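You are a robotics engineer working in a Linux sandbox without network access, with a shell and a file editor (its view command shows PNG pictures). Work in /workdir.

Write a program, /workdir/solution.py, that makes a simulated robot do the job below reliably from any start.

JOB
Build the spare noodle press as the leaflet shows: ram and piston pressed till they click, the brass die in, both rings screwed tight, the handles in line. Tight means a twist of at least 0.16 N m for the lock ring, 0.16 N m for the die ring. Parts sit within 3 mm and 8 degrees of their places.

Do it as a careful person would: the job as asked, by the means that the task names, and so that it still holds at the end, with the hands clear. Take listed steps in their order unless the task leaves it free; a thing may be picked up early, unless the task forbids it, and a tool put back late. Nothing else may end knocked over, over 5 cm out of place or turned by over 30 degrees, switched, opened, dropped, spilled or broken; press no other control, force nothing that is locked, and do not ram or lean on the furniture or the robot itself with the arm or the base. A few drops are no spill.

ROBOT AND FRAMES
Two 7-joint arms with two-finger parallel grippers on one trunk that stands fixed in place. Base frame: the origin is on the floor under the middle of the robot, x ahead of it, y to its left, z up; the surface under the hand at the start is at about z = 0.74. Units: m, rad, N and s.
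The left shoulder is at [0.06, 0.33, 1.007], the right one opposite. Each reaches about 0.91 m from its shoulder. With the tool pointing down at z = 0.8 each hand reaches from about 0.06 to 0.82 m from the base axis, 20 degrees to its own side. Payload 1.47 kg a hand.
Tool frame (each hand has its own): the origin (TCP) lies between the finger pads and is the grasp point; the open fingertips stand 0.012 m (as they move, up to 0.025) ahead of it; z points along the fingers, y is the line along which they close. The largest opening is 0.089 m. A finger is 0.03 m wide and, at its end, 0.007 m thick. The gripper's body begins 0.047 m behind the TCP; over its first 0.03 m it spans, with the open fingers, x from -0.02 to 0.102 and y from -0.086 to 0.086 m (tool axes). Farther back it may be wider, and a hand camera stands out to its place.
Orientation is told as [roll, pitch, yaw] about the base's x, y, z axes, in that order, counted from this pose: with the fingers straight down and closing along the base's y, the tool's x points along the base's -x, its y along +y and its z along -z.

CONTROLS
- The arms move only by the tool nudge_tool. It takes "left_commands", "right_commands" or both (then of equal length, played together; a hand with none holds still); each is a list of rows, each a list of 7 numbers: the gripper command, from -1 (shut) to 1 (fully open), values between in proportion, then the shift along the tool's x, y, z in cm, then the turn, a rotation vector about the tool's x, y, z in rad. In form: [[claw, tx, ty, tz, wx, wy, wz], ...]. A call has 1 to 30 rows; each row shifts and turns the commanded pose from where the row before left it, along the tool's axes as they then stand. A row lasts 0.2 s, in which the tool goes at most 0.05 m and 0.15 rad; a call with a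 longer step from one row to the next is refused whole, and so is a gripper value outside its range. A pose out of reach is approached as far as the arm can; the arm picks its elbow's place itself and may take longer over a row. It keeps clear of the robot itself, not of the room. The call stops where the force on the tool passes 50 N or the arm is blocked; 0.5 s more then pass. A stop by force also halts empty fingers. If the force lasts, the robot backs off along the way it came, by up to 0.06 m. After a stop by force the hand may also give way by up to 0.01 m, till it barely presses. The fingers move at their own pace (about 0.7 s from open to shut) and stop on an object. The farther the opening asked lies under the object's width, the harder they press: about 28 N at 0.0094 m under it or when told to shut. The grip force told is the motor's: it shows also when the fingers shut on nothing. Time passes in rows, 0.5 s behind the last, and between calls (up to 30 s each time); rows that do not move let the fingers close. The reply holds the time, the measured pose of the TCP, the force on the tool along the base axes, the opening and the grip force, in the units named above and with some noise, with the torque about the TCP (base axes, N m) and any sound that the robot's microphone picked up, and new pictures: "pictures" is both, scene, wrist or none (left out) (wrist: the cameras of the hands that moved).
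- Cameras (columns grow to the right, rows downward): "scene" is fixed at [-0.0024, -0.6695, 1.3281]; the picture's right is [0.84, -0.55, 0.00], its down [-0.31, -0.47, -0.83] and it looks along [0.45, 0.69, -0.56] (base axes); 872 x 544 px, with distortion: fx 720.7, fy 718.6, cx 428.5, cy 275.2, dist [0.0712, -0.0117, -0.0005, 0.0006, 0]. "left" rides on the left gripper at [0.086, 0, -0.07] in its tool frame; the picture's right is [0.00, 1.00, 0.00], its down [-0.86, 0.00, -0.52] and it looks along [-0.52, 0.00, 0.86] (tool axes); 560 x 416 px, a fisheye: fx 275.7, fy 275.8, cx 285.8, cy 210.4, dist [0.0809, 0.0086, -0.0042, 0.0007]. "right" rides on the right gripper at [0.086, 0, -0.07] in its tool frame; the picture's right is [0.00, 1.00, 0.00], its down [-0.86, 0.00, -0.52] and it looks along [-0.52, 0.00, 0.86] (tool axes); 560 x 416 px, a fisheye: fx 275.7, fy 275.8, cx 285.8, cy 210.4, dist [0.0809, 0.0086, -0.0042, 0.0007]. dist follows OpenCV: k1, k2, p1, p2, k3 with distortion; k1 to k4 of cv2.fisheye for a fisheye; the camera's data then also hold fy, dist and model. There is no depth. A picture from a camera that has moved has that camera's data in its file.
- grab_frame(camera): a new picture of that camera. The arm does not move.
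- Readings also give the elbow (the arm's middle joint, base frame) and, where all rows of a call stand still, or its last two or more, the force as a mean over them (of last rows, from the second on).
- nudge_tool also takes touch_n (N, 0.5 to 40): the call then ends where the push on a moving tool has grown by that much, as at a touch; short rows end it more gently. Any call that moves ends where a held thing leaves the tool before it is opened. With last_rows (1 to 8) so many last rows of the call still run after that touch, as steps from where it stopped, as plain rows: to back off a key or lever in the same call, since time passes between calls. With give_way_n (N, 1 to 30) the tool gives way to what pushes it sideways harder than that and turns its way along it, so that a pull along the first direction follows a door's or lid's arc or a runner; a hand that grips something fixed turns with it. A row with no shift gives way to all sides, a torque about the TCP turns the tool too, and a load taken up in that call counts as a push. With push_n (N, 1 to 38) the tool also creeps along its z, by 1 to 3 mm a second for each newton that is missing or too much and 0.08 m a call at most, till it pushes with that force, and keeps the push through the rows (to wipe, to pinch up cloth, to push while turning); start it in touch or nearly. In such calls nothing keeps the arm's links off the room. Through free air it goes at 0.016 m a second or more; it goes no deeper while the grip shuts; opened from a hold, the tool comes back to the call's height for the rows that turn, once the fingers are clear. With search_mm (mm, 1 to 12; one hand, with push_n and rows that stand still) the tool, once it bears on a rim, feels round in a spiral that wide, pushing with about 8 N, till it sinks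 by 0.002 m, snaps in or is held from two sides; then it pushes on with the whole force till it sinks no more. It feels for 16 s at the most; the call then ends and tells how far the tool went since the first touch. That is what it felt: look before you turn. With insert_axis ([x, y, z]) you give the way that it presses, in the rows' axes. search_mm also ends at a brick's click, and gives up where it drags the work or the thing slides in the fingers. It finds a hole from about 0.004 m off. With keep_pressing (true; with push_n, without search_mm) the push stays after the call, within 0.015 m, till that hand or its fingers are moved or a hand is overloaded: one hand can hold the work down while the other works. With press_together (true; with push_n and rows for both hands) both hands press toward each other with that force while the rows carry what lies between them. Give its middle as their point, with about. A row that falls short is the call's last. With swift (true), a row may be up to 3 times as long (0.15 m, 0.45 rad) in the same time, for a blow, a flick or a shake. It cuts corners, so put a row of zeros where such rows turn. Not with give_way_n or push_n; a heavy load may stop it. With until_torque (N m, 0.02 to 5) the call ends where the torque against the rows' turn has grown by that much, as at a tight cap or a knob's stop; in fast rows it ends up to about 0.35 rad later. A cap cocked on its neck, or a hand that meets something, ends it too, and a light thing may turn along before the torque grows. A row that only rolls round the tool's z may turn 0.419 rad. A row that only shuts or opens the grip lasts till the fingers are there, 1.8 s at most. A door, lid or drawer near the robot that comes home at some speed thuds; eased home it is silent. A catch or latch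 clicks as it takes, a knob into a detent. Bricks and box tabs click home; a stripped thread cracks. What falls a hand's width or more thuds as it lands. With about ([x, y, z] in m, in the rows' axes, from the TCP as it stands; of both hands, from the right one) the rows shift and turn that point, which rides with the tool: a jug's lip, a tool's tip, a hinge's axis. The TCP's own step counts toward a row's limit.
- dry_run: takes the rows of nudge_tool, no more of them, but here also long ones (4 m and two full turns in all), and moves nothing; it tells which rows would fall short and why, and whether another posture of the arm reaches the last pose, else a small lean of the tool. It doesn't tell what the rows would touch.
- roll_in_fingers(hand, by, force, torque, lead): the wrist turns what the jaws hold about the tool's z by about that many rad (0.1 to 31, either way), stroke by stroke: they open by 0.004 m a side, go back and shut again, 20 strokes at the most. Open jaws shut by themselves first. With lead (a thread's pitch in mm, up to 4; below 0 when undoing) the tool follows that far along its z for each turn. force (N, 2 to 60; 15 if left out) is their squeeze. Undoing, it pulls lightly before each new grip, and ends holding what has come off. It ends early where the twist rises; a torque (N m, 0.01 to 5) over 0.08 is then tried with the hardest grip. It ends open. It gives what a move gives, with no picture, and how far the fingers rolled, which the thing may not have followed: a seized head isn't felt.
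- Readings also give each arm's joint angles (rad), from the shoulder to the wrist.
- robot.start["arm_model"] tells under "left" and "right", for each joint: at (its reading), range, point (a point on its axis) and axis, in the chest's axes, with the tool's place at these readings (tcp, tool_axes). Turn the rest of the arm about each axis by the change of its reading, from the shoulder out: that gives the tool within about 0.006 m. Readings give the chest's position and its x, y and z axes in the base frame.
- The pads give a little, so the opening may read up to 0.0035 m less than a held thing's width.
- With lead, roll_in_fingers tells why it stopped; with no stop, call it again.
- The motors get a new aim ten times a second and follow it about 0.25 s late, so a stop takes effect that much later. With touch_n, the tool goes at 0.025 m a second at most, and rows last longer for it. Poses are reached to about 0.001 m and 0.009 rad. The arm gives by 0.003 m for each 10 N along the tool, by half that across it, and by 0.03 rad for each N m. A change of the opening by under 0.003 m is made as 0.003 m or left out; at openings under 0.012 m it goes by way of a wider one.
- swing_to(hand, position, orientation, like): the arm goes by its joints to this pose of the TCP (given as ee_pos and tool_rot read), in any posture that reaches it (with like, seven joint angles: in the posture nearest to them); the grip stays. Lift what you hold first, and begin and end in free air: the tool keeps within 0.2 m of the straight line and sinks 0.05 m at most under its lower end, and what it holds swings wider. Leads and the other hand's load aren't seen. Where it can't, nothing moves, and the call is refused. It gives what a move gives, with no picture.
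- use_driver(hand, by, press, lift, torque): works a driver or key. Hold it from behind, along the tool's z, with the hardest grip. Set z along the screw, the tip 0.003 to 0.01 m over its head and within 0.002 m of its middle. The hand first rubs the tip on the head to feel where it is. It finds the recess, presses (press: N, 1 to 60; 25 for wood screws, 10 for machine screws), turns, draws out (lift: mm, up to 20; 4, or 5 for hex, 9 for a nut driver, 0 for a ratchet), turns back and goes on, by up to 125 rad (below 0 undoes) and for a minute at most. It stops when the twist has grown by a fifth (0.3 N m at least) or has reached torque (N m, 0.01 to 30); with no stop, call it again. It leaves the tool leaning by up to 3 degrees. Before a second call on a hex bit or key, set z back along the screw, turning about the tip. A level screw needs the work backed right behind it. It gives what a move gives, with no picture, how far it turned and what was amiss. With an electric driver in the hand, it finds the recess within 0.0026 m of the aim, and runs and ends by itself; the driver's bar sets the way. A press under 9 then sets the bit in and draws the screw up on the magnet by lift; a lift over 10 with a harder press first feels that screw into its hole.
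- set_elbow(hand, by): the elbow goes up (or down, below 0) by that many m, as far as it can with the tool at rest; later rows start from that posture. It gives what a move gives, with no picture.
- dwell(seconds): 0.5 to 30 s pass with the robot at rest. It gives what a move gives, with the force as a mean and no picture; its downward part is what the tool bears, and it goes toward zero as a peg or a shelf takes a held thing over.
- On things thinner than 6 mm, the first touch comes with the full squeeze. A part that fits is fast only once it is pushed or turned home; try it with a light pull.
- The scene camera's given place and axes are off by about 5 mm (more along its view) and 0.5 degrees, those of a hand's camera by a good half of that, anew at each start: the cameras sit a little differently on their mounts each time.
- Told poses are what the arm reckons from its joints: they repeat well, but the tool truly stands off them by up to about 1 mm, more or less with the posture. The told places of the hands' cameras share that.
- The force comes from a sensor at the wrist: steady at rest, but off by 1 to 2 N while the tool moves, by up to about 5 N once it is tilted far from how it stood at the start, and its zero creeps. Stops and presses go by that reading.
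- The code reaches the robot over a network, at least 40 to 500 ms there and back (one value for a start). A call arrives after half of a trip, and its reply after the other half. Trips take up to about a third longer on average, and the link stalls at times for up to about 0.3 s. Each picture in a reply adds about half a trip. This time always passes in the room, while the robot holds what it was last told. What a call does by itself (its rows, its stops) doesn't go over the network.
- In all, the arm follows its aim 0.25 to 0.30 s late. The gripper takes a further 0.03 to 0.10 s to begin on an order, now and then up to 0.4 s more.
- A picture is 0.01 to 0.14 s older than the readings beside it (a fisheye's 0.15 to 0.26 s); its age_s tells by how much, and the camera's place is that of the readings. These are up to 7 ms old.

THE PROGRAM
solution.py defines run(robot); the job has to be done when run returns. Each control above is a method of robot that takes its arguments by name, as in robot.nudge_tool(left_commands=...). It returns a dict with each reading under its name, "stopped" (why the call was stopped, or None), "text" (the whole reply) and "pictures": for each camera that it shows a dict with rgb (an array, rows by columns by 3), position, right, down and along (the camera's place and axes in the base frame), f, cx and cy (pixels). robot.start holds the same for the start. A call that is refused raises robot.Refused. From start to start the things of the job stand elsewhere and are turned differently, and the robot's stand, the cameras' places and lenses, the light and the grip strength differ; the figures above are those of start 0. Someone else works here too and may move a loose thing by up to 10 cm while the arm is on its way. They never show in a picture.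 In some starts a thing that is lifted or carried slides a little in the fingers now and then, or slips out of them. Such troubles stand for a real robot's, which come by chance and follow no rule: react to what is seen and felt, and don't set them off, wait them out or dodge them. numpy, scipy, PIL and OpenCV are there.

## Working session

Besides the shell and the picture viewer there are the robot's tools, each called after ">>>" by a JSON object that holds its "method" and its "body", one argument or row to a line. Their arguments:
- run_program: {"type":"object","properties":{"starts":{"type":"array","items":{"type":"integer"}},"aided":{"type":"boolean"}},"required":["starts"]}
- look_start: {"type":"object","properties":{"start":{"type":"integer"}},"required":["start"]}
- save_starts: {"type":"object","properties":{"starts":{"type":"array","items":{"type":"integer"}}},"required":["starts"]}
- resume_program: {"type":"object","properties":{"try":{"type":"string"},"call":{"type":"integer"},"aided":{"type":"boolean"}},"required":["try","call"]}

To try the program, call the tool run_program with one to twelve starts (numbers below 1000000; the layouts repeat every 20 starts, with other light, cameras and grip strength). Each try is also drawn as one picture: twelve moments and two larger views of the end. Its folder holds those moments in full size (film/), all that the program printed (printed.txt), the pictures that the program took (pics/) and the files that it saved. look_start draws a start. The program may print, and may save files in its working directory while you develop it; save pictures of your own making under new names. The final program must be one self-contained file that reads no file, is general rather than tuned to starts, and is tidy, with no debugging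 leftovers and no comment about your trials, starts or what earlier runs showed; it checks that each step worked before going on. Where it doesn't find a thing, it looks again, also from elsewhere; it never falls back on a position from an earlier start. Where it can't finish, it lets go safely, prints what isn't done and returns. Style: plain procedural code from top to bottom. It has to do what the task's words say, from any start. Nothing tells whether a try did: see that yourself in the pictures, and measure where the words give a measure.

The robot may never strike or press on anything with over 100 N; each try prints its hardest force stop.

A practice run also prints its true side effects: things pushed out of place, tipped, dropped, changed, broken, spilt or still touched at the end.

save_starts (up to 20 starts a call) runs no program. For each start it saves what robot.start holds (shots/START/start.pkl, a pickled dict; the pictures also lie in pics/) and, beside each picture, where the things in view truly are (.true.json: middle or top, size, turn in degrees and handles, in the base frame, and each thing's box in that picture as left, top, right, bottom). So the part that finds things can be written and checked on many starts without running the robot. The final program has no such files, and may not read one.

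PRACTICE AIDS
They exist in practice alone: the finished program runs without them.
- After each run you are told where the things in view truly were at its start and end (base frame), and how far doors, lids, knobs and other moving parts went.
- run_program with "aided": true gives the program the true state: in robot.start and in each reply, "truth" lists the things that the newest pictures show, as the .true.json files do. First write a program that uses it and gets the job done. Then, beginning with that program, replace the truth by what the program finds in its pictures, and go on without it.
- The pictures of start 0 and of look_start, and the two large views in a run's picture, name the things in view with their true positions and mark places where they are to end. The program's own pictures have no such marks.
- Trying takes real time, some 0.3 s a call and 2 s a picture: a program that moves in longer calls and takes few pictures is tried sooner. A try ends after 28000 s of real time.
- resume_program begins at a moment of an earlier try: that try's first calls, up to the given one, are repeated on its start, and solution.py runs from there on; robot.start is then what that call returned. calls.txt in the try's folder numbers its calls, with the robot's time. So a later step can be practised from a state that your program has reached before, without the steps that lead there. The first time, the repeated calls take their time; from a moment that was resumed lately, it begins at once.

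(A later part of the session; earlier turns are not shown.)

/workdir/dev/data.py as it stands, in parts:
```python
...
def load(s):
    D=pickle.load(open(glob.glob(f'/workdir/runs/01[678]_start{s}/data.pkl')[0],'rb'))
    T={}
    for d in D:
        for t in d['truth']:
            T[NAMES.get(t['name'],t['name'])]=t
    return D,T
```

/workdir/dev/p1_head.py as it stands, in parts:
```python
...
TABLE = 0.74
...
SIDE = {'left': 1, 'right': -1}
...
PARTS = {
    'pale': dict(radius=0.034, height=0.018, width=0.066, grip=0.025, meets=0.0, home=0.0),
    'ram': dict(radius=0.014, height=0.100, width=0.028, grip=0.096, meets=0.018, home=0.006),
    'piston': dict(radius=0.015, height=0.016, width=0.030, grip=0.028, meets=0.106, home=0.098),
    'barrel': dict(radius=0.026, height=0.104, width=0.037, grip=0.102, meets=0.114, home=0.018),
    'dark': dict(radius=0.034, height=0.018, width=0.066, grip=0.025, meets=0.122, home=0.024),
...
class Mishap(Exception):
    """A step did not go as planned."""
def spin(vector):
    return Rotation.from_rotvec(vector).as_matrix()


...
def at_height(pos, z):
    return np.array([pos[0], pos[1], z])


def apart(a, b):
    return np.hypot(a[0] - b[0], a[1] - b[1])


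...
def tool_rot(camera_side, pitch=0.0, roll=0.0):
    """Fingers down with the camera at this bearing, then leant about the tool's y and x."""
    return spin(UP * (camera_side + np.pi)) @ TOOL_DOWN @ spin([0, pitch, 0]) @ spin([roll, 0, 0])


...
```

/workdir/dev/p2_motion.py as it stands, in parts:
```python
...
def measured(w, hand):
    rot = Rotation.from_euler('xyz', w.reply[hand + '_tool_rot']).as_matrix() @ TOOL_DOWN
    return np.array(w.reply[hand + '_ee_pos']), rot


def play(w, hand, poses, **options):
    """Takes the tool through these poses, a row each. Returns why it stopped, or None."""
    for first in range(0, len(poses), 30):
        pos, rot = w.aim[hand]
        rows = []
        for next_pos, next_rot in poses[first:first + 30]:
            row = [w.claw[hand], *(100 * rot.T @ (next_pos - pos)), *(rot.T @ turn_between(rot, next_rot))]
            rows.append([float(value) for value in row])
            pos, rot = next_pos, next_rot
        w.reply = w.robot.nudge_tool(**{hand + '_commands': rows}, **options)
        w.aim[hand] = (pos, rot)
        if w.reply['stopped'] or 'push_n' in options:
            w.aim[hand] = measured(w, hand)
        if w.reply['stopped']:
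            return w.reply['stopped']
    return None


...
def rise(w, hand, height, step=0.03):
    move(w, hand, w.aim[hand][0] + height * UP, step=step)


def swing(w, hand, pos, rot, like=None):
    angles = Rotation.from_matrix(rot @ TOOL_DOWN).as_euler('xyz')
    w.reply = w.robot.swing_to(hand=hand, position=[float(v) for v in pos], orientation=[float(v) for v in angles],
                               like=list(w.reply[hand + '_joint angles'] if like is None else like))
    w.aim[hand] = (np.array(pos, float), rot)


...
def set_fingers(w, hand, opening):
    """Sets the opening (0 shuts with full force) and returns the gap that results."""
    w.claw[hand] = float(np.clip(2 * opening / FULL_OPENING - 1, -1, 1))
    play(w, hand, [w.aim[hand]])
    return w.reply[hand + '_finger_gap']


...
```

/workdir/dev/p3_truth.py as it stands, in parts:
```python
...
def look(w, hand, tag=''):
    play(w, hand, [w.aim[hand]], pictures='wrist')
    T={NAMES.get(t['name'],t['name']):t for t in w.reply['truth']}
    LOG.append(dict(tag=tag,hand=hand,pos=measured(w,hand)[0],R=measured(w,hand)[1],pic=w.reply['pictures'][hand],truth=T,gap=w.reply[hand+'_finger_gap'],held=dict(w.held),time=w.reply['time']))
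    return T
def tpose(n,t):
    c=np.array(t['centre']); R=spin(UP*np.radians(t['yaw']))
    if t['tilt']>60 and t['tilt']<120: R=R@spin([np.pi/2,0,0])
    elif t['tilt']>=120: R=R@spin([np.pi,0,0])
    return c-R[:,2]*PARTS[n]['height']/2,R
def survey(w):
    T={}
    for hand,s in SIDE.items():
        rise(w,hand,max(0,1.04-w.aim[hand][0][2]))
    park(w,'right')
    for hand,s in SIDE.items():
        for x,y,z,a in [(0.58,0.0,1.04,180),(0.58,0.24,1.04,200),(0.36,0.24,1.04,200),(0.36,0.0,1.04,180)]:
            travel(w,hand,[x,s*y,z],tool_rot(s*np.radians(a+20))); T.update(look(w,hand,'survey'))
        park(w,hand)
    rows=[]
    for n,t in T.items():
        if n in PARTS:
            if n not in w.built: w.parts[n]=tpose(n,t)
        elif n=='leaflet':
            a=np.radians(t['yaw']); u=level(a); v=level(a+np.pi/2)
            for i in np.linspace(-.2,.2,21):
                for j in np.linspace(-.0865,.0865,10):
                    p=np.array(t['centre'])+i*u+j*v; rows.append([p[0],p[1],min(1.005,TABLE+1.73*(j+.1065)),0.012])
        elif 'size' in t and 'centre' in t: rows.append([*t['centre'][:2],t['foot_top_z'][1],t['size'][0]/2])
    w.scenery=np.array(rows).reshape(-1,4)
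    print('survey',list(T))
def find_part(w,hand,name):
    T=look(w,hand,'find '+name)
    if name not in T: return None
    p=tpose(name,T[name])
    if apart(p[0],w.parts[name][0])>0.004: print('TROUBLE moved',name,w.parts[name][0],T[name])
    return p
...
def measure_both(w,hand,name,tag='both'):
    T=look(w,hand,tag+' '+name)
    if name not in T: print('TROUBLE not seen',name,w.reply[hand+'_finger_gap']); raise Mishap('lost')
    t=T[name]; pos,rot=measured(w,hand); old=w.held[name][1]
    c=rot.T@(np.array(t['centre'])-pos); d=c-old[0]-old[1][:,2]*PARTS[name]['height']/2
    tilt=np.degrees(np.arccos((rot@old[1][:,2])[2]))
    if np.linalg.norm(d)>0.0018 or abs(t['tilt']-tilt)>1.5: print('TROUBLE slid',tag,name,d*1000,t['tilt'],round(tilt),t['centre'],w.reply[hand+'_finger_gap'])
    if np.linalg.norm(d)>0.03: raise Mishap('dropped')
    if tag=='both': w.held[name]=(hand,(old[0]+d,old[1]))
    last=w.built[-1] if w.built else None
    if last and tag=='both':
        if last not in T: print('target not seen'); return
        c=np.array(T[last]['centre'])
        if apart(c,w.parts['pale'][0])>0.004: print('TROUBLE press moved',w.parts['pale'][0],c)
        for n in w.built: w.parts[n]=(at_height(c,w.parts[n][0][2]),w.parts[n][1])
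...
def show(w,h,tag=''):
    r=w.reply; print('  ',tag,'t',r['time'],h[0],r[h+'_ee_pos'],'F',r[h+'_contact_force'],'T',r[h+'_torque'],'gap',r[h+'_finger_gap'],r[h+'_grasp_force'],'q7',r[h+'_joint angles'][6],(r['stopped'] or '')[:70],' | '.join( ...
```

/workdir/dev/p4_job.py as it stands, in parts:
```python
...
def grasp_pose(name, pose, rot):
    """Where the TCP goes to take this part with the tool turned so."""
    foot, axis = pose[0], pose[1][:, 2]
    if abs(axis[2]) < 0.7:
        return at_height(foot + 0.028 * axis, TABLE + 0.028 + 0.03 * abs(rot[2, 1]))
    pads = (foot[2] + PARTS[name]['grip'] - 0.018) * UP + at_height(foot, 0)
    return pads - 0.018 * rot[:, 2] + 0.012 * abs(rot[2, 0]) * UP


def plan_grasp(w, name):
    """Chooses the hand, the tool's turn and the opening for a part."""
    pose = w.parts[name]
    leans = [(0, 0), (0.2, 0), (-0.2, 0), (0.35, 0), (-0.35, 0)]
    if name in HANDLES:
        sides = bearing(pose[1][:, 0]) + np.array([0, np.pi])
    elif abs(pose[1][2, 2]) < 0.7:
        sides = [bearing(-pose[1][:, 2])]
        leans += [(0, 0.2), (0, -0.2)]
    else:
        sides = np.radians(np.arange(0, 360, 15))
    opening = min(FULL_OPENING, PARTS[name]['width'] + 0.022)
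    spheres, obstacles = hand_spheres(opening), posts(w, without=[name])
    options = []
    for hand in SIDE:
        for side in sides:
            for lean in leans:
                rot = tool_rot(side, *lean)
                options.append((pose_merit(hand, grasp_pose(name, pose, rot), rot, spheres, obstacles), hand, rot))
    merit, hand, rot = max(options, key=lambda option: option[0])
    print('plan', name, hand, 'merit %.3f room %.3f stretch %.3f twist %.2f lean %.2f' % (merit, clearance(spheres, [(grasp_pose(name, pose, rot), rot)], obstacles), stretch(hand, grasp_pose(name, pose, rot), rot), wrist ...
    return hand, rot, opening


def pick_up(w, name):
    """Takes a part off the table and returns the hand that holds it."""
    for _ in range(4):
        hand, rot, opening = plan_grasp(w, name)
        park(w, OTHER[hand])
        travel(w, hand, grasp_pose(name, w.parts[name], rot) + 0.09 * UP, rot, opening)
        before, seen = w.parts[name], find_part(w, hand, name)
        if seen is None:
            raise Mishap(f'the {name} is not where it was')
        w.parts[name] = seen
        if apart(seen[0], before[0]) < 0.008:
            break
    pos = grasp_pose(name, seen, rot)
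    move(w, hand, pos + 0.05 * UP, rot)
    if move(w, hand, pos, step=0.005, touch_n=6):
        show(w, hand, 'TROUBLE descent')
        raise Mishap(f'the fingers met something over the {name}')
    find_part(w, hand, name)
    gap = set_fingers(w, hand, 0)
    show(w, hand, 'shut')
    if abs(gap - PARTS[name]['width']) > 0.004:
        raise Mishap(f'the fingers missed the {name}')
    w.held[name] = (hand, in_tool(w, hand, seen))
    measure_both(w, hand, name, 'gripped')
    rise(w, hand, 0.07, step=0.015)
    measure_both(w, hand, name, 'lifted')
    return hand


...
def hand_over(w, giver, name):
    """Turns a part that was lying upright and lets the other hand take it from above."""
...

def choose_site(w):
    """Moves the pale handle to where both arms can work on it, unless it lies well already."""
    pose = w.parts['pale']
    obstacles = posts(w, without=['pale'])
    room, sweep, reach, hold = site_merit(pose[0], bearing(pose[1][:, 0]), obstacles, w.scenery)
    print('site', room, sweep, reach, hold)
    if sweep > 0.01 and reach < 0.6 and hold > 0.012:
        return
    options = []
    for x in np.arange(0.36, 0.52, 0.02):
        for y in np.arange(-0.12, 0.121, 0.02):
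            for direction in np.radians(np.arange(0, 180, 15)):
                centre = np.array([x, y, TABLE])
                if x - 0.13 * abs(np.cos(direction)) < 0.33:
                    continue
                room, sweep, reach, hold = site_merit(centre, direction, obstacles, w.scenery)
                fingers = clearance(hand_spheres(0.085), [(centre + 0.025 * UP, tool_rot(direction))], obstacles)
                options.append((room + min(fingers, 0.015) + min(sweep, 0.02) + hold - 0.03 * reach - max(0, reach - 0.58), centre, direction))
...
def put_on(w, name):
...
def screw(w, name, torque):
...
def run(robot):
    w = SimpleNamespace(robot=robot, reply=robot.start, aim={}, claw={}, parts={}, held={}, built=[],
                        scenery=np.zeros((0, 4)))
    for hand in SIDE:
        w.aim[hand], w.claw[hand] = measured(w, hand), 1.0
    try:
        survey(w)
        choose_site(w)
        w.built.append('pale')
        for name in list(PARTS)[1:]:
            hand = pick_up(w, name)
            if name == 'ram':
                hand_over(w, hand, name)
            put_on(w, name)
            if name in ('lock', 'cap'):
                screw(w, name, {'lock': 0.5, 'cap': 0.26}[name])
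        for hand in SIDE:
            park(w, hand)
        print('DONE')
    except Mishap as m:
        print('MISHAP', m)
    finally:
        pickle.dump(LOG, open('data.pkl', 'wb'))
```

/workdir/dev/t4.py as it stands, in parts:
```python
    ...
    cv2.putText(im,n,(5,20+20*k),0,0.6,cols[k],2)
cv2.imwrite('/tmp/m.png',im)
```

View /workdir/runs/019_start40/film.png

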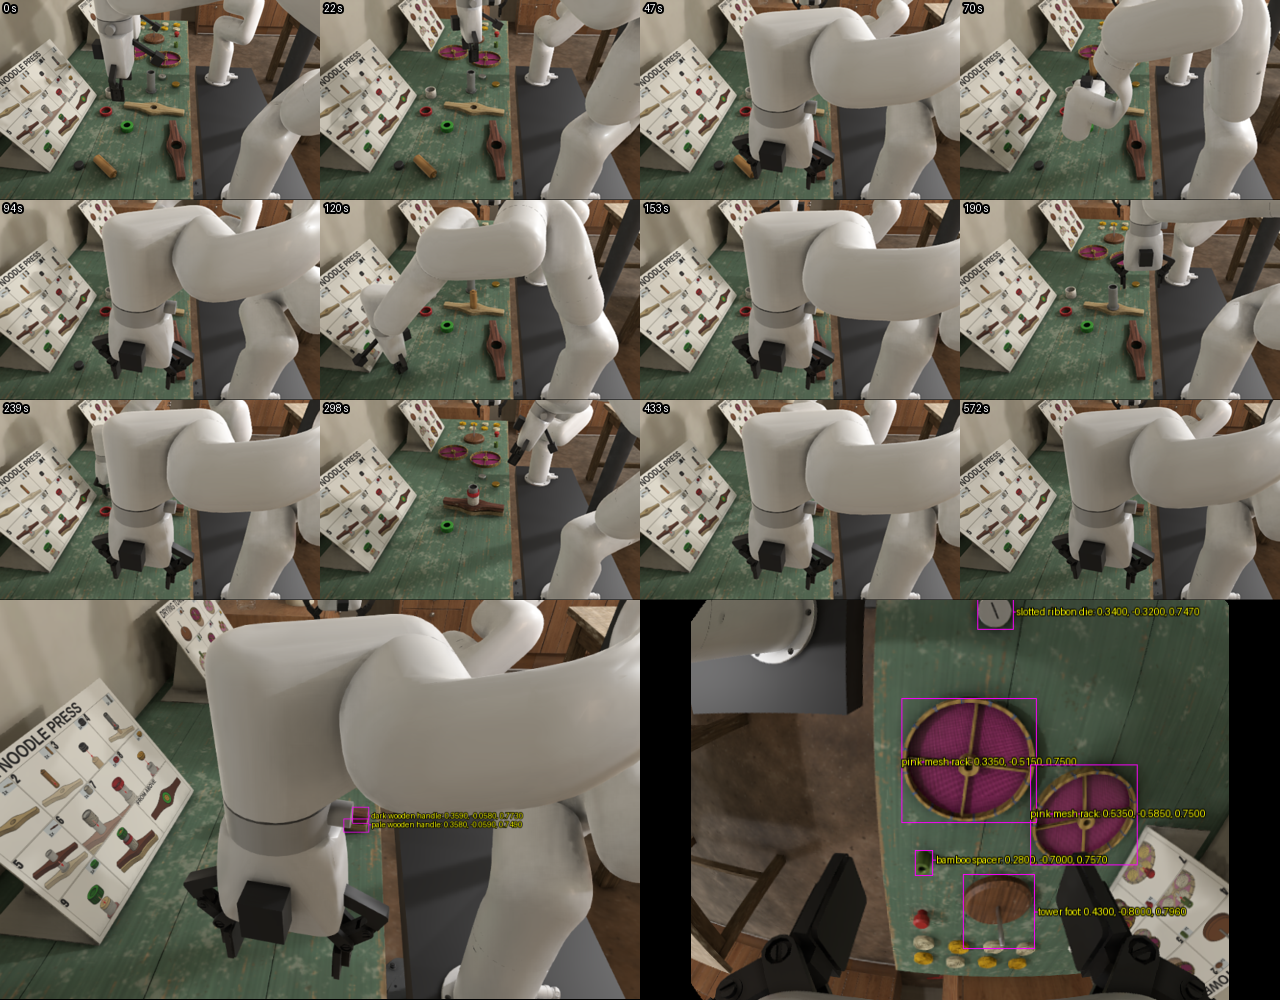

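```bash
cd /workdir/dev && cat >> p3_truth.py <<'E'
import builtins, warnings
warnings.simplefilter('ignore')
LOGF=open('log.txt','w')
def print(*a):
    builtins.print(*a,file=LOGF,flush=True)
    s=' '.join(map(str,a))
    if any(k in s for k in ('TROUBLE','MISHAP','DONE')): builtins.print(s[:200])
E
python - <<'E'
s=open('/workdir/dev/p4_job.py').read()
s=s.replace("""        print('MISHAP', m)
""","""        print('MISHAP', m)
        for hand in SIDE:
            rise(w, hand, max(0, 1.0 - w.aim[hand][0][2]))
            print('MISHAP sees', [(n, t['centre'], t['tilt']) for n, t in look(w, hand, 'mishap').items() if n == name])
""").replace("    try:\n        survey","    name = 'pale'\n    try:\n        survey")
open('/workdir/dev/p4_job.py','w').write(s)
E
cat p1_head.py p2_motion.py p3_truth.py p4_job.py > ../solution.py
```

```text
(no output)
```

>>> {"method": "run_program", "body": {
  "starts": [41,42,43,44,45,46,47,48,49,50],
  "aided": true
}}

```text
start 41: the program ran to its end; ended at 290 s after 170 calls; force stops 0; side effects: none; picture: runs/020_start41/film.png
truly, at the start (base frame, m): pale wooden handle middle [0.527, -0.168, 0.749], turned 164.0 degrees; pipe barrel middle [0.574, 0.09, 0.792], turned -123.0 degrees; dark wooden handle middle [0.448, 0.072, 0.749], turned 92.0 degrees; ribbed sleeve middle [0.611, -0.288, 0.759], turned -161.0 degrees; brass noodle die middle [0.53, -0.298, 0.747], turned 145.0 degrees; wooden ram middle [0.367, 0.278, 0.754], turned -157.0 degrees; piston head middle [0.619, 0.294, 0.748], turned -43.0 degrees; lock ring middle [0.316, -0.139, 0.748], turned -122.0 degrees; die ring middle [0.476, 0.304, 0.751], turned -13.0 degrees; slotted ribbon die middle [0.39, -0.32, 0.747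], turned -60.0 degrees; pink mesh rack middle [0.385, -0.515, 0.75], turned -90.0 degrees; leaflet middle [0.808, -0.087, 0.873], turned -86.0 degrees
truly, at the end (base frame, m): pale wooden handle middle [0.422, -0.122, 0.749], turned -59.0 degrees; pipe barrel middle [0.422, -0.122, 0.81], turned -123.0 degrees; dark wooden handle middle [0.422, -0.121, 0.773], turned 121.0 degrees; ribbed sleeve middle [0.594, -0.371, 0.759], turned -158.0 degrees; brass noodle die middle [0.53, -0.298, 0.747], turned 145.0 degrees; piston head middle [0.422, -0.122, 0.846], turned -44.0 degrees; lock ring middle [0.316, -0.139, 0.748], turned -122.0 degrees; die ring middle [0.476, 0.304, 0.751], turned -13.0 degrees; leaflet middle [0.808, -0.087, 0.873], turned -86.0 degrees; slotted ribbon die middle [0.39, -0.32, 0.747], turned -60.0 degrees; pink mesh rack middle [0.585, -0.585, 0.75], turned -70.0 degrees; pink mesh rack middle [0.385, -0.515, 0.75], turned -90.0 degrees
truly, parts that move: light switch rocker turns from -7 (shut) to 7 (open) degrees: 7 at the start, 7 to 7 on the way, 7 at the end
TROUBLE slid taken ram [ 0.0003  0.9997 -0.103 ] 2 0 [0.42, 0.001, 0.97] 0.0283
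TROUBLE slid both ram [-0.9023  0.2398  0.3982] 2 0 [0.44, -0.138, 0.838] 0.0283
TROUBLE slid over ram [0.919  0.4578 0.2   ] 2 0 [0.421, -0.119, 0.82] 0.0283
TROUBLE moved sleeve [ 0.611 -0.288  0.74 ] {'name': 'ribbed sleeve', 'centre': [0.594, -0.371, 0.759], 'size': [0.046, 0.046, 0.038], 'yaw': -158.0, 'tilt': 0, 'foot_top_z': [0.74, 0.778]}
MISHAP the fingers missed the sleeve
MISHAP sees [('sleeve', [0.594, -0.371, 0.759], 0)]
MISHAP sees [('sleeve', [0.594, -0.371, 0.759], 0)]

start 42: the program ran to its end; ended at 557 s after 281 calls; force stops 0; side effects: none; picture: runs/020_start42/film.png
truly, at the start (base frame, m): pale wooden handle middle [0.461, 0.082, 0.749], turned 166.0 degrees; pipe barrel middle [0.431, -0.102, 0.792], turned 18.0 degrees; dark wooden handle middle [0.322, 0.317, 0.749], turned -111.0 degrees; ribbed sleeve middle [0.566, -0.104, 0.759], turned -82.0 degrees; brass noodle die middle [0.557, -0.368, 0.747], turned 37.0 degrees; wooden ram middle [0.51, 0.308, 0.754], turned 116.0 degrees; piston head middle [0.602, 0.221, 0.748], turned 162.0 degrees; lock ring middle [0.297, -0.039, 0.748], turned 151.0 degrees; die ring middle [0.624, 0.292, 0.751], turned -8.0 degrees; leaflet middle [0.764, -0.014, 0.873], turned -93.0 degrees; slotted ribbon die middle [0.34, -0.27, 0.747], turned -60.0 degrees
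truly, at the end (base frame, m): pale wooden handle middle [0.464, 0.083, 0.749], turned 166.0 degrees; pipe barrel middle [0.463, 0.084, 0.81], turned -11.0 degrees; dark wooden handle middle [0.463, 0.084, 0.773], turned -14.0 degrees; ribbed sleeve middle [0.463, 0.084, 0.801], turned -86.0 degrees; brass noodle die middle [0.463, 0.085, 0.863], turned 42.0 degrees; lock ring middle [0.463, 0.084, 0.828], turned 108.0 degrees; die ring middle [0.463, 0.084, 0.863], turned -28.0 degrees; pink mesh rack middle [0.335, -0.465, 0.75], turned -90.0 degrees; bamboo spacer middle [0.28, -0.65, 0.757], turned -90.0 degrees; slotted ribbon die middle [0.34, -0.27, 0.747], turned -60.0 degrees; pink mesh rack middle [0.535, -0.535, 0.75], turned -70.0 degrees; tower foot middle [0.43, -0.75, 0.796], turned -90.0 degrees
DONE

start 43: the program ran to its end; ended at 588 s after 267 calls; force stops 0; side effects: none; picture: runs/020_start43/film.png
truly, at the start (base frame, m): pale wooden handle middle [0.592, -0.19, 0.749], turned 8.0 degrees; pipe barrel middle [0.426, -0.321, 0.792], turned 21.0 degrees; dark wooden handle middle [0.459, 0.111, 0.749], turned -83.0 degrees; ribbed sleeve middle [0.509, -0.29, 0.759], turned -75.0 degrees; brass noodle die middle [0.489, -0.085, 0.747], turned -158.0 degrees; wooden ram middle [0.69, -0.008, 0.754], turned 161.0 degrees; piston head middle [0.731, 0.221, 0.748], turned -61.0 degrees; lock ring middle [0.613, -0.382, 0.748], turned 114.0 degrees; die ring middle [0.585, 0.065, 0.751], turned -8.0 degrees; slotted ribbon die middle [0.49, -0.42, 0.747], turned -60.0 degrees
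truly, at the end (base frame, m): pale wooden handle middle [0.364, 0.001, 0.749], turned 88.0 degrees; pipe barrel middle [0.364, 0.001, 0.81], turned -177.0 degrees; dark wooden handle middle [0.365, 0.002, 0.773], turned -92.0 degrees; ribbed sleeve middle [0.365, 0.001, 0.801], turned -81.0 degrees; brass noodle die middle [0.364, 0.001, 0.863], turned -158.0 degrees; lock ring middle [0.364, 0.001, 0.828], turned -99.0 degrees; die ring middle [0.562, -0.002, 0.751], turned -8.0 degrees; slotted ribbon die middle [0.49, -0.42, 0.747], turned -60.0 degrees; pink mesh rack middle [0.485, -0.615, 0.75], turned -90.0 degrees; leaflet middle [0.923, -0.023, 0.873], turned -93.0 degrees; bamboo spacer middle [0.43, -0.8, 0.757], turned -90.0 degrees
TROUBLE slid gripped ram [ 0.5791 -4.345   0.8865] 90 90 [0.694, -0.01, 0.754] 0.0284
TROUBLE slid lifted ram [ 0.2683 -4.1912  0.0381] 90 90 [0.694, -0.01, 0.824] 0.0284
TROUBLE slid taken ram [4.     1.105  0.9945] 0 0 [0.416, 0.001, 0.969] 0.0281
TROUBLE slid both ram [3.7476 0.5248 1.7889] 0 0 [0.379, -0.01, 0.836] 0.0281
TROUBLE moved cap [0.585 0.065 0.74 ] {'name': 'die ring', 'centre': [0.562, -0.002, 0.751], 'size': [0.048, 0.048, 0.022], 'yaw': -8.0, 'tilt': 0, 'foot_top_z': [0.74, 0.762]}
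MISHAP the fingers missed the cap
MISHAP sees [('cap', [0.562, -0.002, 0.751], 0)]
MISHAP sees [('cap', [0.562, -0.002, 0.751], 0)]

start 44: the program ran to its end; ended at 644 s after 292 calls; force stops 0; side effects: none; picture: runs/020_start44/film.png
truly, at the start (base frame, m): pale wooden handle middle [0.488, -0.108, 0.749], turned 91.0 degrees; pipe barrel middle [0.626, -0.178, 0.792], turned 156.0 degrees; dark wooden handle middle [0.36, -0.027, 0.749], turned -84.0 degrees; ribbed sleeve middle [0.547, -0.416, 0.759], turned 169.0 degrees; brass noodle die middle [0.622, -0.289, 0.747], turned 166.0 degrees; wooden ram middle [0.504, 0.158, 0.754], turned -111.0 degrees; piston head middle [0.459, 0.086, 0.748], turned -129.0 degrees; lock ring middle [0.337, -0.308, 0.748], turned -16.0 degrees; die ring middle [0.606, -0.016, 0.751], turned 72.0 degrees; slotted ribbon die middle [0.39, -0.47, 0.747], turned -60.0 degrees
truly, at the end (base frame, m): pale wooden handle middle [0.499, -0.019, 0.749], turned 61.0 degrees; pipe barrel middle [0.498, -0.019, 0.81], turned -109.0 degrees; dark wooden handle middle [0.499, -0.019, 0.773], turned -119.0 degrees; ribbed sleeve middle [0.499, -0.02, 0.801], turned 167.0 degrees; brass noodle die middle [0.499, -0.019, 0.863], turned 166.0 degrees; lock ring middle [0.498, -0.019, 0.828], turned 66.0 degrees; die ring middle [0.499, -0.019, 0.863], turned 64.0 degrees; slotted ribbon die middle [0.39, -0.47, 0.747], turned -60.0 degrees; pink mesh rack middle [0.385, -0.665, 0.75], turned -90.0 degrees
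DONE

start 45: the program ran to its end; ended at 70 s after 47 calls; force stops 0; side effects: none; picture: runs/020_start45/film.png
truly, at the start (base frame, m): pale wooden handle middle [0.561, -0.213, 0.749], turned 93.0 degrees; pipe barrel middle [0.428, -0.15, 0.792], turned 42.0 degrees; dark wooden handle middle [0.357, 0.052, 0.749], turned 112.0 degrees; ribbed sleeve middle [0.569, -0.423, 0.759], turned 120.0 degrees; brass noodle die middle [0.669, -0.111, 0.747], turned 90.0 degrees; wooden ram middle [0.504, 0.073, 0.754], turned 79.0 degrees; piston head middle [0.692, 0.041, 0.748], turned -75.0 degrees; lock ring middle [0.467, -0.34, 0.748], turned 138.0 degrees; die ring middle [0.718, 0.164, 0.751], turned 95.0 degrees; slotted ribbon die middle [0.44, -0.42, 0.747], turned -60.0 degrees; pink mesh rack middle [0.435, -0.615, 0.75], turned -90.0 degrees; leaflet middle [0.856, -0.101, 0.873], turned -92.0 degrees
truly, at the end (base frame, m): pale wooden handle middle [0.552, -0.214, 0.749], turned 94.0 degrees; pipe barrel middle [0.428, -0.15, 0.792], turned 42.0 degrees; dark wooden handle middle [0.357, 0.052, 0.749], turned 112.0 degrees; ribbed sleeve middle [0.569, -0.423, 0.759], turned 120.0 degrees; brass noodle die middle [0.669, -0.111, 0.747], turned 90.0 degrees; wooden ram middle [0.504, 0.073, 0.754], turned 79.0 degrees; piston head middle [0.692, 0.041, 0.748], turned -75.0 degrees; lock ring middle [0.467, -0.34, 0.748], turned 138.0 degrees; die ring middle [0.718, 0.164, 0.751], turned 95.0 degrees; slotted ribbon die middle [0.44, -0.42, 0.747], turned -60.0 degrees; leaflet middle [0.856, -0.101, 0.873], turned -92.0 degrees
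MISHAP the right hand was stopped on its way up
MISHAP sees [('pale', [0.552, -0.214, 0.749], 0)]
MISHAP sees [('pale', [0.552, -0.214, 0.749], 0)]

start 46: the program ran to its end; ended at 73 s after 41 calls; force stops 0; side effects: none; picture: runs/020_start46/film.png
truly, at the start (base frame, m): pale wooden handle middle [0.53, 0.03, 0.749], turned -90.0 degrees; pipe barrel middle [0.682, 0.147, 0.792], turned 30.0 degrees; dark wooden handle middle [0.399, 0.221, 0.749], turned 112.0 degrees; ribbed sleeve middle [0.554, -0.171, 0.759], turned 150.0 degrees; brass noodle die middle [0.678, -0.187, 0.747], turned -92.0 degrees; wooden ram middle [0.773, 0.206, 0.754], turned -1.0 degrees; piston head middle [0.444, 0.004, 0.748], turned 52.0 degrees; lock ring middle [0.624, -0.093, 0.748], turned 176.0 degrees; die ring middle [0.618, 0.015, 0.751], turned 148.0 degrees; slotted ribbon die middle [0.44, -0.27, 0.747], turned -60.0 degrees
truly, at the end (base frame, m): pale wooden handle middle [0.53, 0.03, 0.749], turned -90.0 degrees; pipe barrel middle [0.682, 0.147, 0.792], turned 30.0 degrees; dark wooden handle middle [0.399, 0.221, 0.749], turned 112.0 degrees; ribbed sleeve middle [0.554, -0.171, 0.759], turned 150.0 degrees; brass noodle die middle [0.678, -0.187, 0.747], turned -92.0 degrees; wooden ram middle [0.871, 0.187, 0.754], turned 51.0 degrees; piston head middle [0.444, 0.004, 0.748], turned 52.0 degrees; lock ring middle [0.624, -0.093, 0.748], turned 176.0 degrees; die ring middle [0.618, 0.015, 0.751], turned 148.0 degrees; pink mesh rack middle [0.435, -0.465, 0.75], turned -90.0 degrees; bamboo spacer middle [0.38, -0.65, 0.757], turned -90.0 degrees; slotted ribbon die middle [0.44, -0.27, 0.747], turned -60.0 degrees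; leaflet middle [0.859, -0.086, 0.873], turned -83.0 degrees; pink mesh rack middle [0.635, -0.535, 0.75], turned -70.0 degrees; tower foot middle [0.53, -0.75, 0.796], turned -90.0 degrees
TROUBLE moved ram [0.7739 0.256  0.754 ] {'name': 'wooden ram', 'centre': [0.871, 0.187, 0.754], 'size': [0.028, 0.028, 0.1], 'yaw': 51.0, 'tilt': 90, 'foot_top_z': [0.736, 0.772]}
MISHAP the fingers missed the ram
MISHAP sees [('ram', [0.871, 0.187, 0.754], 90)]
MISHAP sees [('ram', [0.871, 0.187, 0.754], 90)]

start 47: the program ran to its end; ended at 144 s after 82 calls; force stops 0; side effects: none; picture: runs/020_start47/film.png
truly, at the start (base frame, m): pale wooden handle middle [0.349, -0.159, 0.749], turned 176.0 degrees; pipe barrel middle [0.53, -0.161, 0.792], turned 161.0 degrees; dark wooden handle middle [0.583, 0.043, 0.749], turned -80.0 degrees; ribbed sleeve middle [0.269, -0.25, 0.759], turned 6.0 degrees; brass noodle die middle [0.48, -0.419, 0.747], turned 56.0 degrees; wooden ram middle [0.641, 0.251, 0.754], turned -45.0 degrees; piston head middle [0.466, 0.066, 0.748], turned -173.0 degrees; lock ring middle [0.543, -0.293, 0.748], turned -124.0 degrees; die ring middle [0.386, 0.268, 0.751], turned -95.0 degrees; slotted ribbon die middle [0.34, -0.37, 0.747], turned -60.0 degrees; leaflet middle [0.772, -0.066, 0.873], turned -87.0 degrees; pink mesh rack middle [0.335, -0.565, 0.75], turned -90.0 degrees
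truly, at the end (base frame, m): pale wooden handle middle [0.35, -0.159, 0.749], turned 176.0 degrees; pipe barrel middle [0.53, -0.161, 0.792], turned 161.0 degrees; dark wooden handle middle [0.583, 0.043, 0.749], turned -80.0 degrees; ribbed sleeve middle [0.269, -0.25, 0.759], turned 6.0 degrees; brass noodle die middle [0.48, -0.419, 0.747], turned 56.0 degrees; wooden ram middle [0.35, -0.159, 0.796], turned 50.0 degrees; piston head middle [0.422, 0.151, 0.748], turned -177.0 degrees; lock ring middle [0.543, -0.293, 0.748], turned -124.0 degrees; die ring middle [0.386, 0.268, 0.751], turned -95.0 degrees; slotted ribbon die middle [0.34, -0.37, 0.747], turned -60.0 degrees; pink mesh rack middle [0.335, -0.565, 0.75], turned -90.0 degrees; leaflet middle [0.772, -0.066, 0.873], turned -87.0 degrees; pink mesh rack middle [0.535, -0.635, 0.75], turned -70.0 degrees; bamboo spacer middle [0.28, -0.75, 0.757], turned -90.0 degrees
TROUBLE moved piston [0.466 0.066 0.74 ] {'name': 'piston head', 'centre': [0.422, 0.151, 0.748], 'size': [0.03, 0.03, 0.016], 'yaw': -177.0, 'tilt': 0, 'foot_top_z': [0.74, 0.756]}
MISHAP the fingers missed the piston
MISHAP sees [('piston', [0.422, 0.151, 0.748], 0)]
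MISHAP sees [('piston', [0.422, 0.151, 0.748], 0)]

start 48: the program ran to its end; ended at 588 s after 274 calls; force stops 0; side effects: none; picture: runs/020_start48/film.png
truly, at the start (base frame, m): pale wooden handle middle [0.46, -0.066, 0.749], turned 84.0 degrees; pipe barrel middle [0.553, -0.332, 0.792], turned 44.0 degrees; dark wooden handle middle [0.3, -0.027, 0.749], turned 95.0 degrees; ribbed sleeve middle [0.384, -0.322, 0.759], turned 122.0 degrees; brass noodle die middle [0.464, -0.38, 0.747], turned 125.0 degrees; wooden ram middle [0.564, -0.156, 0.754], turned 30.0 degrees; piston head middle [0.496, 0.164, 0.748], turned 69.0 degrees; lock ring middle [0.297, -0.26, 0.748], turned -47.0 degrees; die ring middle [0.408, 0.137, 0.751], turned 166.0 degrees; slotted ribbon die middle [0.34, -0.47, 0.747], turned -60.0 degrees; leaflet middle [0.734, -0.11, 0.873], turned -93.0 degrees
truly, at the end (base frame, m): pale wooden handle middle [0.462, -0.065, 0.749], turned 84.0 degrees; pipe barrel middle [0.461, -0.066, 0.81], turned 91.0 degrees; dark wooden handle middle [0.462, -0.065, 0.773], turned 84.0 degrees; ribbed sleeve middle [0.461, -0.066, 0.801], turned 117.0 degrees; brass noodle die middle [0.462, -0.066, 0.863], turned 126.0 degrees; lock ring middle [0.461, -0.066, 0.828], turned -12.0 degrees; die ring middle [0.461, -0.066, 0.863], turned 150.0 degrees; slotted ribbon die middle [0.34, -0.47, 0.747], turned -60.0 degrees; pink mesh rack middle [0.335, -0.665, 0.75], turned -90.0 degrees; pink mesh rack middle [0.535, -0.735, 0.75], turned -70.0 degrees
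DONE

start 49: the program ran to its end; ended at 267 s after 171 calls; force stops 0; side effects: none; picture: runs/020_start49/film.png
truly, at the start (base frame, m): pale wooden handle middle [0.542, -0.238, 0.749], turned 86.0 degrees; pipe barrel middle [0.337, -0.144, 0.792], turned 148.0 degrees; dark wooden handle middle [0.287, 0.133, 0.749], turned 78.0 degrees; ribbed sleeve middle [0.427, -0.399, 0.759], turned 138.0 degrees; brass noodle die middle [0.305, -0.278, 0.747], turned 10.0 degrees; wooden ram middle [0.443, -0.007, 0.754], turned -137.0 degrees; piston head middle [0.461, 0.291, 0.748], turned 83.0 degrees; lock ring middle [0.44, -0.272, 0.748], turned -163.0 degrees; die ring middle [0.56, -0.011, 0.751], turned -129.0 degrees; slotted ribbon die middle [0.34, -0.37, 0.747], turned -60.0 degrees; leaflet middle [0.766, -0.074, 0.873], turned -88.0 degrees; pink mesh rack middle [0.335, -0.565, 0.75], turned -90.0 degrees
truly, at the end (base frame, m): pale wooden handle middle [0.4, 0.119, 0.749], turned 60.0 degrees; pipe barrel middle [0.401, 0.12, 0.81], turned 148.0 degrees; dark wooden handle middle [0.401, 0.12, 0.773], turned 60.0 degrees; ribbed sleeve middle [0.407, -0.447, 0.759], turned 140.0 degrees; brass noodle die middle [0.305, -0.278, 0.747], turned 10.0 degrees; lock ring middle [0.44, -0.272, 0.748], turned -163.0 degrees; die ring middle [0.56, -0.011, 0.751], turned -129.0 degrees; slotted ribbon die middle [0.34, -0.37, 0.747], turned -60.0 degrees; pink mesh rack middle [0.335, -0.565, 0.75], turned -90.0 degrees; pink mesh rack middle [0.535, -0.635, 0.75], turned -70.0 degrees
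truly, parts that move: light switch rocker turns from -7 (shut) to 7 (open) degrees: 7 at the start, 7 to 7 on the way, 7 at the end
   TROUBLE descent t 262.5 r [0.4285, -0.3984, 0.7973] F [0.4, 0.2, 1.3] T [0.02, 0.07, 0.0] gap 0.0679 0.8 q7 -0.168 stopped in row 10 (right hand): the force on the tool changed by as mu 
MISHAP the fingers met something over the sleeve
MISHAP sees [('sleeve', [0.408, -0.447, 0.759], 0)]
MISHAP sees [('sleeve', [0.407, -0.447, 0.759], 0)]

start 50: the program ran to its end; ended at 609 s after 279 calls; force stops 0; side effects: none; picture: runs/020_start50/film.png
truly, at the start (base frame, m): pale wooden handle middle [0.447, 0.015, 0.749], turned -100.0 degrees; pipe barrel middle [0.294, -0.135, 0.792], turned 146.0 degrees; dark wooden handle middle [0.317, 0.208, 0.749], turned 92.0 degrees; ribbed sleeve middle [0.324, -0.054, 0.759], turned -67.0 degrees; brass noodle die middle [0.399, -0.17, 0.747], turned -139.0 degrees; wooden ram middle [0.674, 0.354, 0.754], turned 17.0 degrees; piston head middle [0.545, 0.17, 0.748], turned -124.0 degrees; lock ring middle [0.468, -0.248, 0.748], turned -39.0 degrees; die ring middle [0.487, 0.284, 0.751], turned -79.0 degrees; leaflet middle [0.674, -0.092, 0.873], turned -100.0 degrees; slotted ribbon die middle [0.34, -0.27, 0.747], turned -60.0 degrees
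truly, at the end (base frame, m): pale wooden handle middle [0.448, 0.016, 0.749], turned -101.0 degrees; pipe barrel middle [0.448, 0.016, 0.81], turned 97.0 degrees; dark wooden handle middle [0.448, 0.015, 0.773], turned 79.0 degrees; ribbed sleeve middle [0.448, 0.015, 0.801], turned -72.0 degrees; brass noodle die middle [0.448, 0.016, 0.864], turned -141.0 degrees; lock ring middle [0.448, 0.016, 0.828], turned -103.0 degrees; die ring middle [0.448, 0.016, 0.863], turned -98.0 degrees; pink mesh rack middle [0.335, -0.465, 0.75], turned -90.0 degrees; bamboo spacer middle [0.28, -0.65, 0.757], turned -90.0 degrees; slotted ribbon die middle [0.34, -0.27, 0.747], turned -60.0 degrees; pink mesh rack middle [0.535, -0.535, 0.75], turned -70.0 degrees; tower foot middle [0.43, -0.75, 0.796], turned -90.0 degrees
truly, parts that move: light switch rocker turns from -7 (shut) to 7 (open) degrees: 7 at the start, 7 to 7 on the way, 7 at the end
DONE
```

```bash
cd /workdir/runs && cut -c1-220 020_start45/log.txt; tail -12 020_start45/calls.txt | cut -c1-200; echo; head -14 020_start43/log.txt | cut -c1-200; echo; cut -c1-200 020_start46/log.txt; cd ../dev; cat > vw.py <<'E'
import sys,pickle,cv2,numpy as np,glob
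# vw.py cols run:idx ...
cols=int(sys.argv[1]); ims=[]
for a in sys.argv[2:]:
    r,ix=a.split(':'); D=pickle.load(open(glob.glob(f'/workdir/runs/{r}/data.pkl')[0],'rb'))
    for i in ix.split(','):
        ds=[D[int(i)]] if i.lstrip('-').isdigit() else [d for d in D if d['tag']==i.replace('_',' ')]
        for d in ds:
            im=(255*(d['pic']['rgb'][:,:,::-1]/255.)**0.75).astype(np.uint8).copy(); cv2.putText(im,f"{r} {d['tag']} {d['hand']}",(5,14),0,0.5,(0,255,255),1); ims.append(im)
while len(ims)%cols: ims.append(ims[0]*0)
im=np.vstack([np.hstack(ims[k:k+cols]) for k in range(0,len(ims),cols)])
if cols>3: im=cv2.resize(im,None,fx=3/cols,fy=3/cols,interpolation=cv2.INTER_AREA)
cv2.imwrite('/tmp/m.png',im)
E
python vw.py 4 020_start45:-5,-4,-3,-1 020_start46:-4,-3,-2 020_start49:-2
```

```text
survey ['pale', 'barrel', 'dark', 'sleeve', 'die', 'ram', 'piston', 'lock', 'cap', 'slot', 'pink mesh rack', 'leaflet', 'bamboo spacer']
site 0.025 0.1 0.7388166213614852 0.021538882951501186
new site 0.05459788443885077 [ 0.48 -0.04  0.74] 2.0943951023931953
plan pale right merit 0.014 room 0.046 stretch 0.515 twist -1.75 lean 0.00
   shut t 62.0 r [0.5612, -0.2127, 0.765] F [0.5, 0.2, 0.0] T [-0.09, 0.02, 0.02] gap 0.066 27.5 q7 1.745  
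MISHAP the right hand was stopped on its way up
MISHAP sees [('pale', [0.552, -0.214, 0.749], 0)]
MISHAP sees [('pale', [0.552, -0.214, 0.749], 0)]
36 57.0 s nudge_tool
37 59.6 s nudge_tool
38 60.4 s nudge_tool
39 62.0 s nudge_tool
40 62.8 s nudge_tool
41 64.4 s nudge_tool
42 65.2 s nudge_tool
43 66.3 s nudge_tool
44 67.1 s nudge_tool
45 67.9 s nudge_tool
46 69.3 s nudge_tool
47 70.1 s nudge_tool

survey ['pale', 'barrel', 'dark', 'sleeve', 'die', 'ram', 'piston', 'lock', 'cap', 'slot', 'pink mesh rack', 'leaflet', 'bamboo spacer']
site 0.025 0.1 0.7439247273750215 0.02198616331195707
new site 0.06810041827420524 [0.36 0.   0.74] 1.5707963267948966
plan pale right merit 0.014 room 0.065 stretch 0.550 twist -0.12 lean 0.00
   shut t 65.6 r [0.5924, -0.1901, 0.7648] F [-0.2, -0.2, 0.3] T [0.04, 0.03, 0.02] gap 0.0659 20.6 q7 -0.134  
   set down t 79.4 r [0.3603, 0.0005, 0.7648] F [-0.1, -0.5, 0.3] T [-0.01, 0.02, -0.01] gap 0.0659 20.8 q7 -0.808 stopped in row 14 (right hand): the force on the tool changed by as mu 
plan ram left merit 0.003 room 0.066 stretch 0.671 twist -1.34 lean 0.20
   shut t 107.0 l [0.6828, -0.0289, 0.7743] F [0.5, 0.1, 0.4] T [-0.01, 0.05, -0.02] gap 0.0284 20.7 q7 -1.361  
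TROUBLE slid gripped ram [ 0.5791 -4.345   0.8865] 90 90 [0.694, -0.01, 0.754] 0.0284
TROUBLE slid lifted ram [ 0.2683 -4.1912  0.0381] 90 90 [0.694, -0.01, 0.824] 0.0284
   presented t 120.3 l [0.4158, 0.0199, 0.9478] F [3.2, -0.4, 0.0] T [0.07, 0.01, -0.47] gap 0.0281 20.7 q7 0.463  
[0.077, 0.175, 0.12, 2.494, 1.737, 1.459, 0.463]
   taken t 131.4 r [0.4202, 0.0007, 1.0224] F [-0.5, -1.8, 0.8] T [-0.09, 0.13, 0.03] gap 0.0281 21.2 q7 -2.416  
TROUBLE slid taken ram [4.     1.105  0.9945] 0 0 [0.416, 0.001, 0.969] 0.0281

survey ['pale', 'barrel', 'dark', 'sleeve', 'die', 'ram', 'piston', 'lock', 'cap', 'pink mesh rack', 'bamboo spacer', 'slot', 'leaflet', 'tower foot']
site 0.025 0.1 0.5920304046246274 0.02121615375557698
plan ram left merit 0.003 room 0.032 stretch 0.672 twist 1.66 lean 0.20
TROUBLE moved ram [0.7739 0.256  0.754 ] {'name': 'wooden ram', 'centre': [0.871, 0.187, 0.754], 'size': [0.028, 0.028, 0.1], 'yaw': 51.0, 'tilt': 90, 'foot_top_z': [0.736, 0.772]}
   shut t 66.8 l [0.7732, 0.2288, 0.7743] F [-0.2, 0.4, -0.8] T [-0.06, -0.04, -0.01] gap 0.0 16.1 q7 2.073  
MISHAP the fingers missed the ram
MISHAP sees [('ram', [0.871, 0.187, 0.754], 90)]
MISHAP sees [('ram', [0.871, 0.187, 0.754], 90)]
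```

View /tmp/m.png

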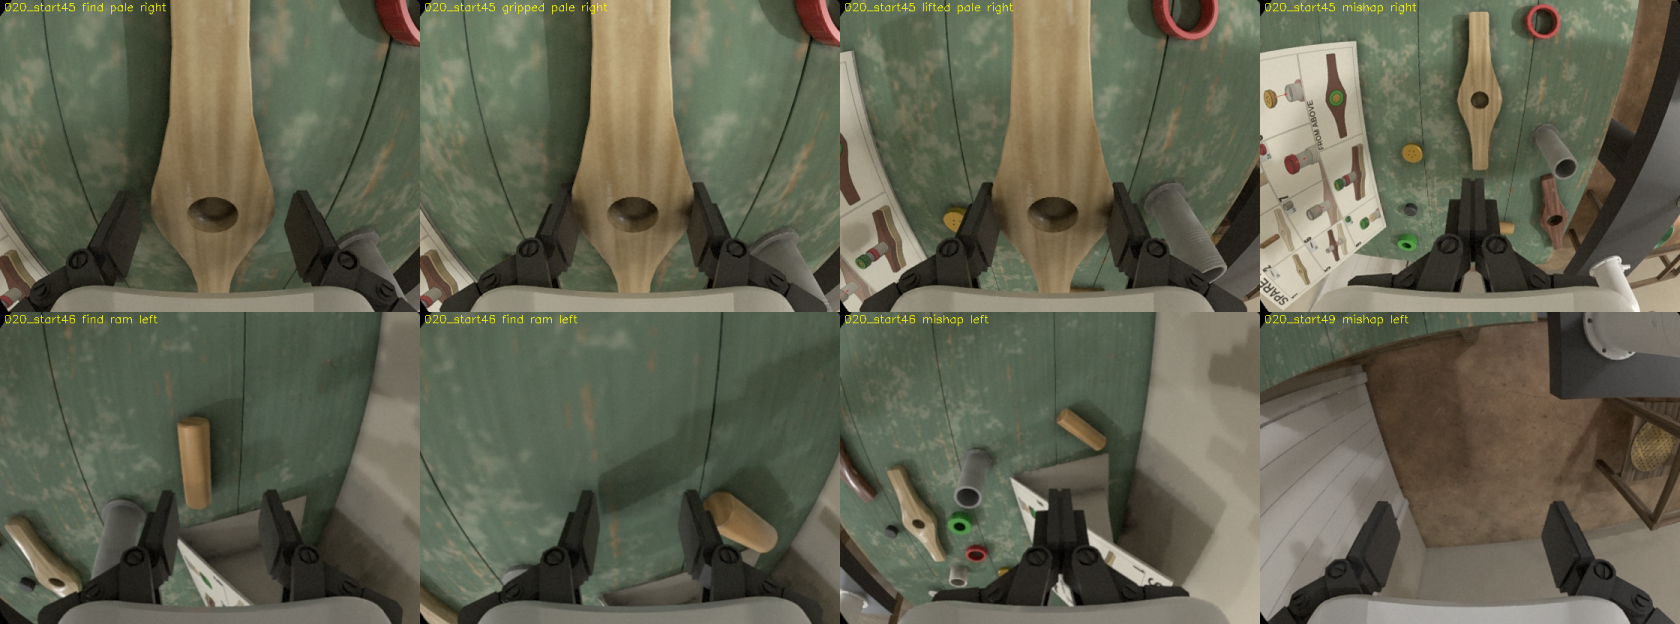

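```bash
cd /workdir/dev && python - <<'E'
s=open('p4_job.py').read()
s=s.replace("""        return at_height(foot + 0.028 * axis, TABLE + 0.028 + 0.03 * abs(rot[2, 1]))
""","""        pads = foot + 0.028 * axis
        return pads - (TABLE + 0.028 + 0.02 * abs(rot[2, 1]) + 0.01 * abs(rot[2, 0]) - pads[2]) / -rot[2, 2] * rot[:, 2]
""")
s=s.replace("leans += [(0, 0.2), (0, -0.2)]","leans += [(p, r) for p in (0, .2, -.2, .35, -.35, -.55) for r in (.2, -.2, .35, -.35, .5, -.5)]")
s=s.replace("""    find_part(w, hand, name)
    gap = set_fingers""","""    again = find_part(w, hand, name)
    if again is None or apart(again[0], seen[0]) > 0.004:
        raise Mishap('moved')
    gap = set_fingers""")
s=s.replace("""        choose_site(w)
        w.built.append('pale')
        for name in list(PARTS)[1:]:
            hand = pick_up(w, name)
            if name == 'ram':
                hand_over(w, hand, name)
            put_on(w, name)
            if name in ('lock', 'cap'):
                screw(w, name, {'lock': 0.5, 'cap': 0.26}[name])
""","""        for name in PARTS:
            for attempt in range(5):
                try:
                    if name == 'pale':
                        choose_site(w)
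                        w.built.append('pale')
                    else:
                        lying = abs(w.parts[name][1][2, 2]) < 0.7
                        hand = pick_up(w, name)
                        if lying:
                            hand_over(w, hand, name)
                        put_on(w, name)
                    break
                except Mishap as m:
                    held = name in w.held
                    hand = w.held[name][0] if held else min(SIDE, key=lambda h: w.aim[h][0][2])
                    print('TROUBLE', name, m, w.reply['time'], hand, measured(w, hand)[0], 'held' if held else '', (w.reply['stopped'] or '')[:80], w.reply[hand + '_grasp_force'])
                    if held and w.reply[hand + '_finger_gap'] > 0.02 and 'left the' not in (w.reply['stopped'] or ''):
                        show(w, hand, 'TROUBLE still held?')
                    w.held.clear()
                    if name in w.built:
                        w.built.remove(name)
                    for hand in SIDE:
                        if w.aim[hand][1][2, 2] > -0.7:
                            swing(w, hand, [0.36, 0.3 * SIDE[hand], 1.0], tool_rot(-1.57 * SIDE[hand]), like=[0, 0, 0, 2, 0, 1.2, -1.5])
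                        set_fingers(w, hand, max(0.05, w.reply[hand + '_finger_gap']))
                        rise(w, hand, max(0, 0.95 - w.aim[hand][0][2]))
                    T = survey(w)
                    print('TROUBLE   now', [(n, T[n]['centre'], T[n]['tilt']) if n in T else None for n in [name]])
                    if name not in T or 10 < T[name]['tilt'] < 80 or (T[name]['tilt'] > 100 and name not in ('sleeve', 'lock', 'dark')):
                        raise
            else:
                raise Mishap('too many')
""")
open('p4_job.py','w').write(s)
s=open('p3_truth.py').read()
s=s.replace("    print('survey',list(T))\n","    print('survey',list(T))\n    return T\n").replace("print('TROUBLE moved',name,w.parts[name][0],T[name])","print('TROUBLE moved',name,w.parts[name][0],p[0],T[name]['yaw'],'tcp',measured(w,hand)[0])").replace("    elif t['tilt']>=120: R=R@spin([np.pi,0,0])\n","")
s=s.replace("np.arccos((rot@old[1][:,2])[2])","np.arccos(min(1,(rot@old[1][:,2])[2]))")
open('p3_truth.py','w').write(s)
s=open('p2_motion.py').read()
s=s.replace("""        if w.reply['stopped']:
            return""","""        if w.reply['stopped'] and 'touch_n' not in options:  # DBG
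            print('TROUBLE stop', w.reply['time'], hand, w.aim[hand][0], w.reply[hand + '_finger_gap'], w.reply['stopped'][:90], [l for l in w.reply['text'].split('\\n') if 'heard' in l])  # DBG
        if w.reply['stopped']:
            return""")
open('p2_motion.py','w').write(s)
E
cat p1_head.py p2_motion.py p3_truth.py p4_job.py > ../solution.py
```

```text
(no output)
```

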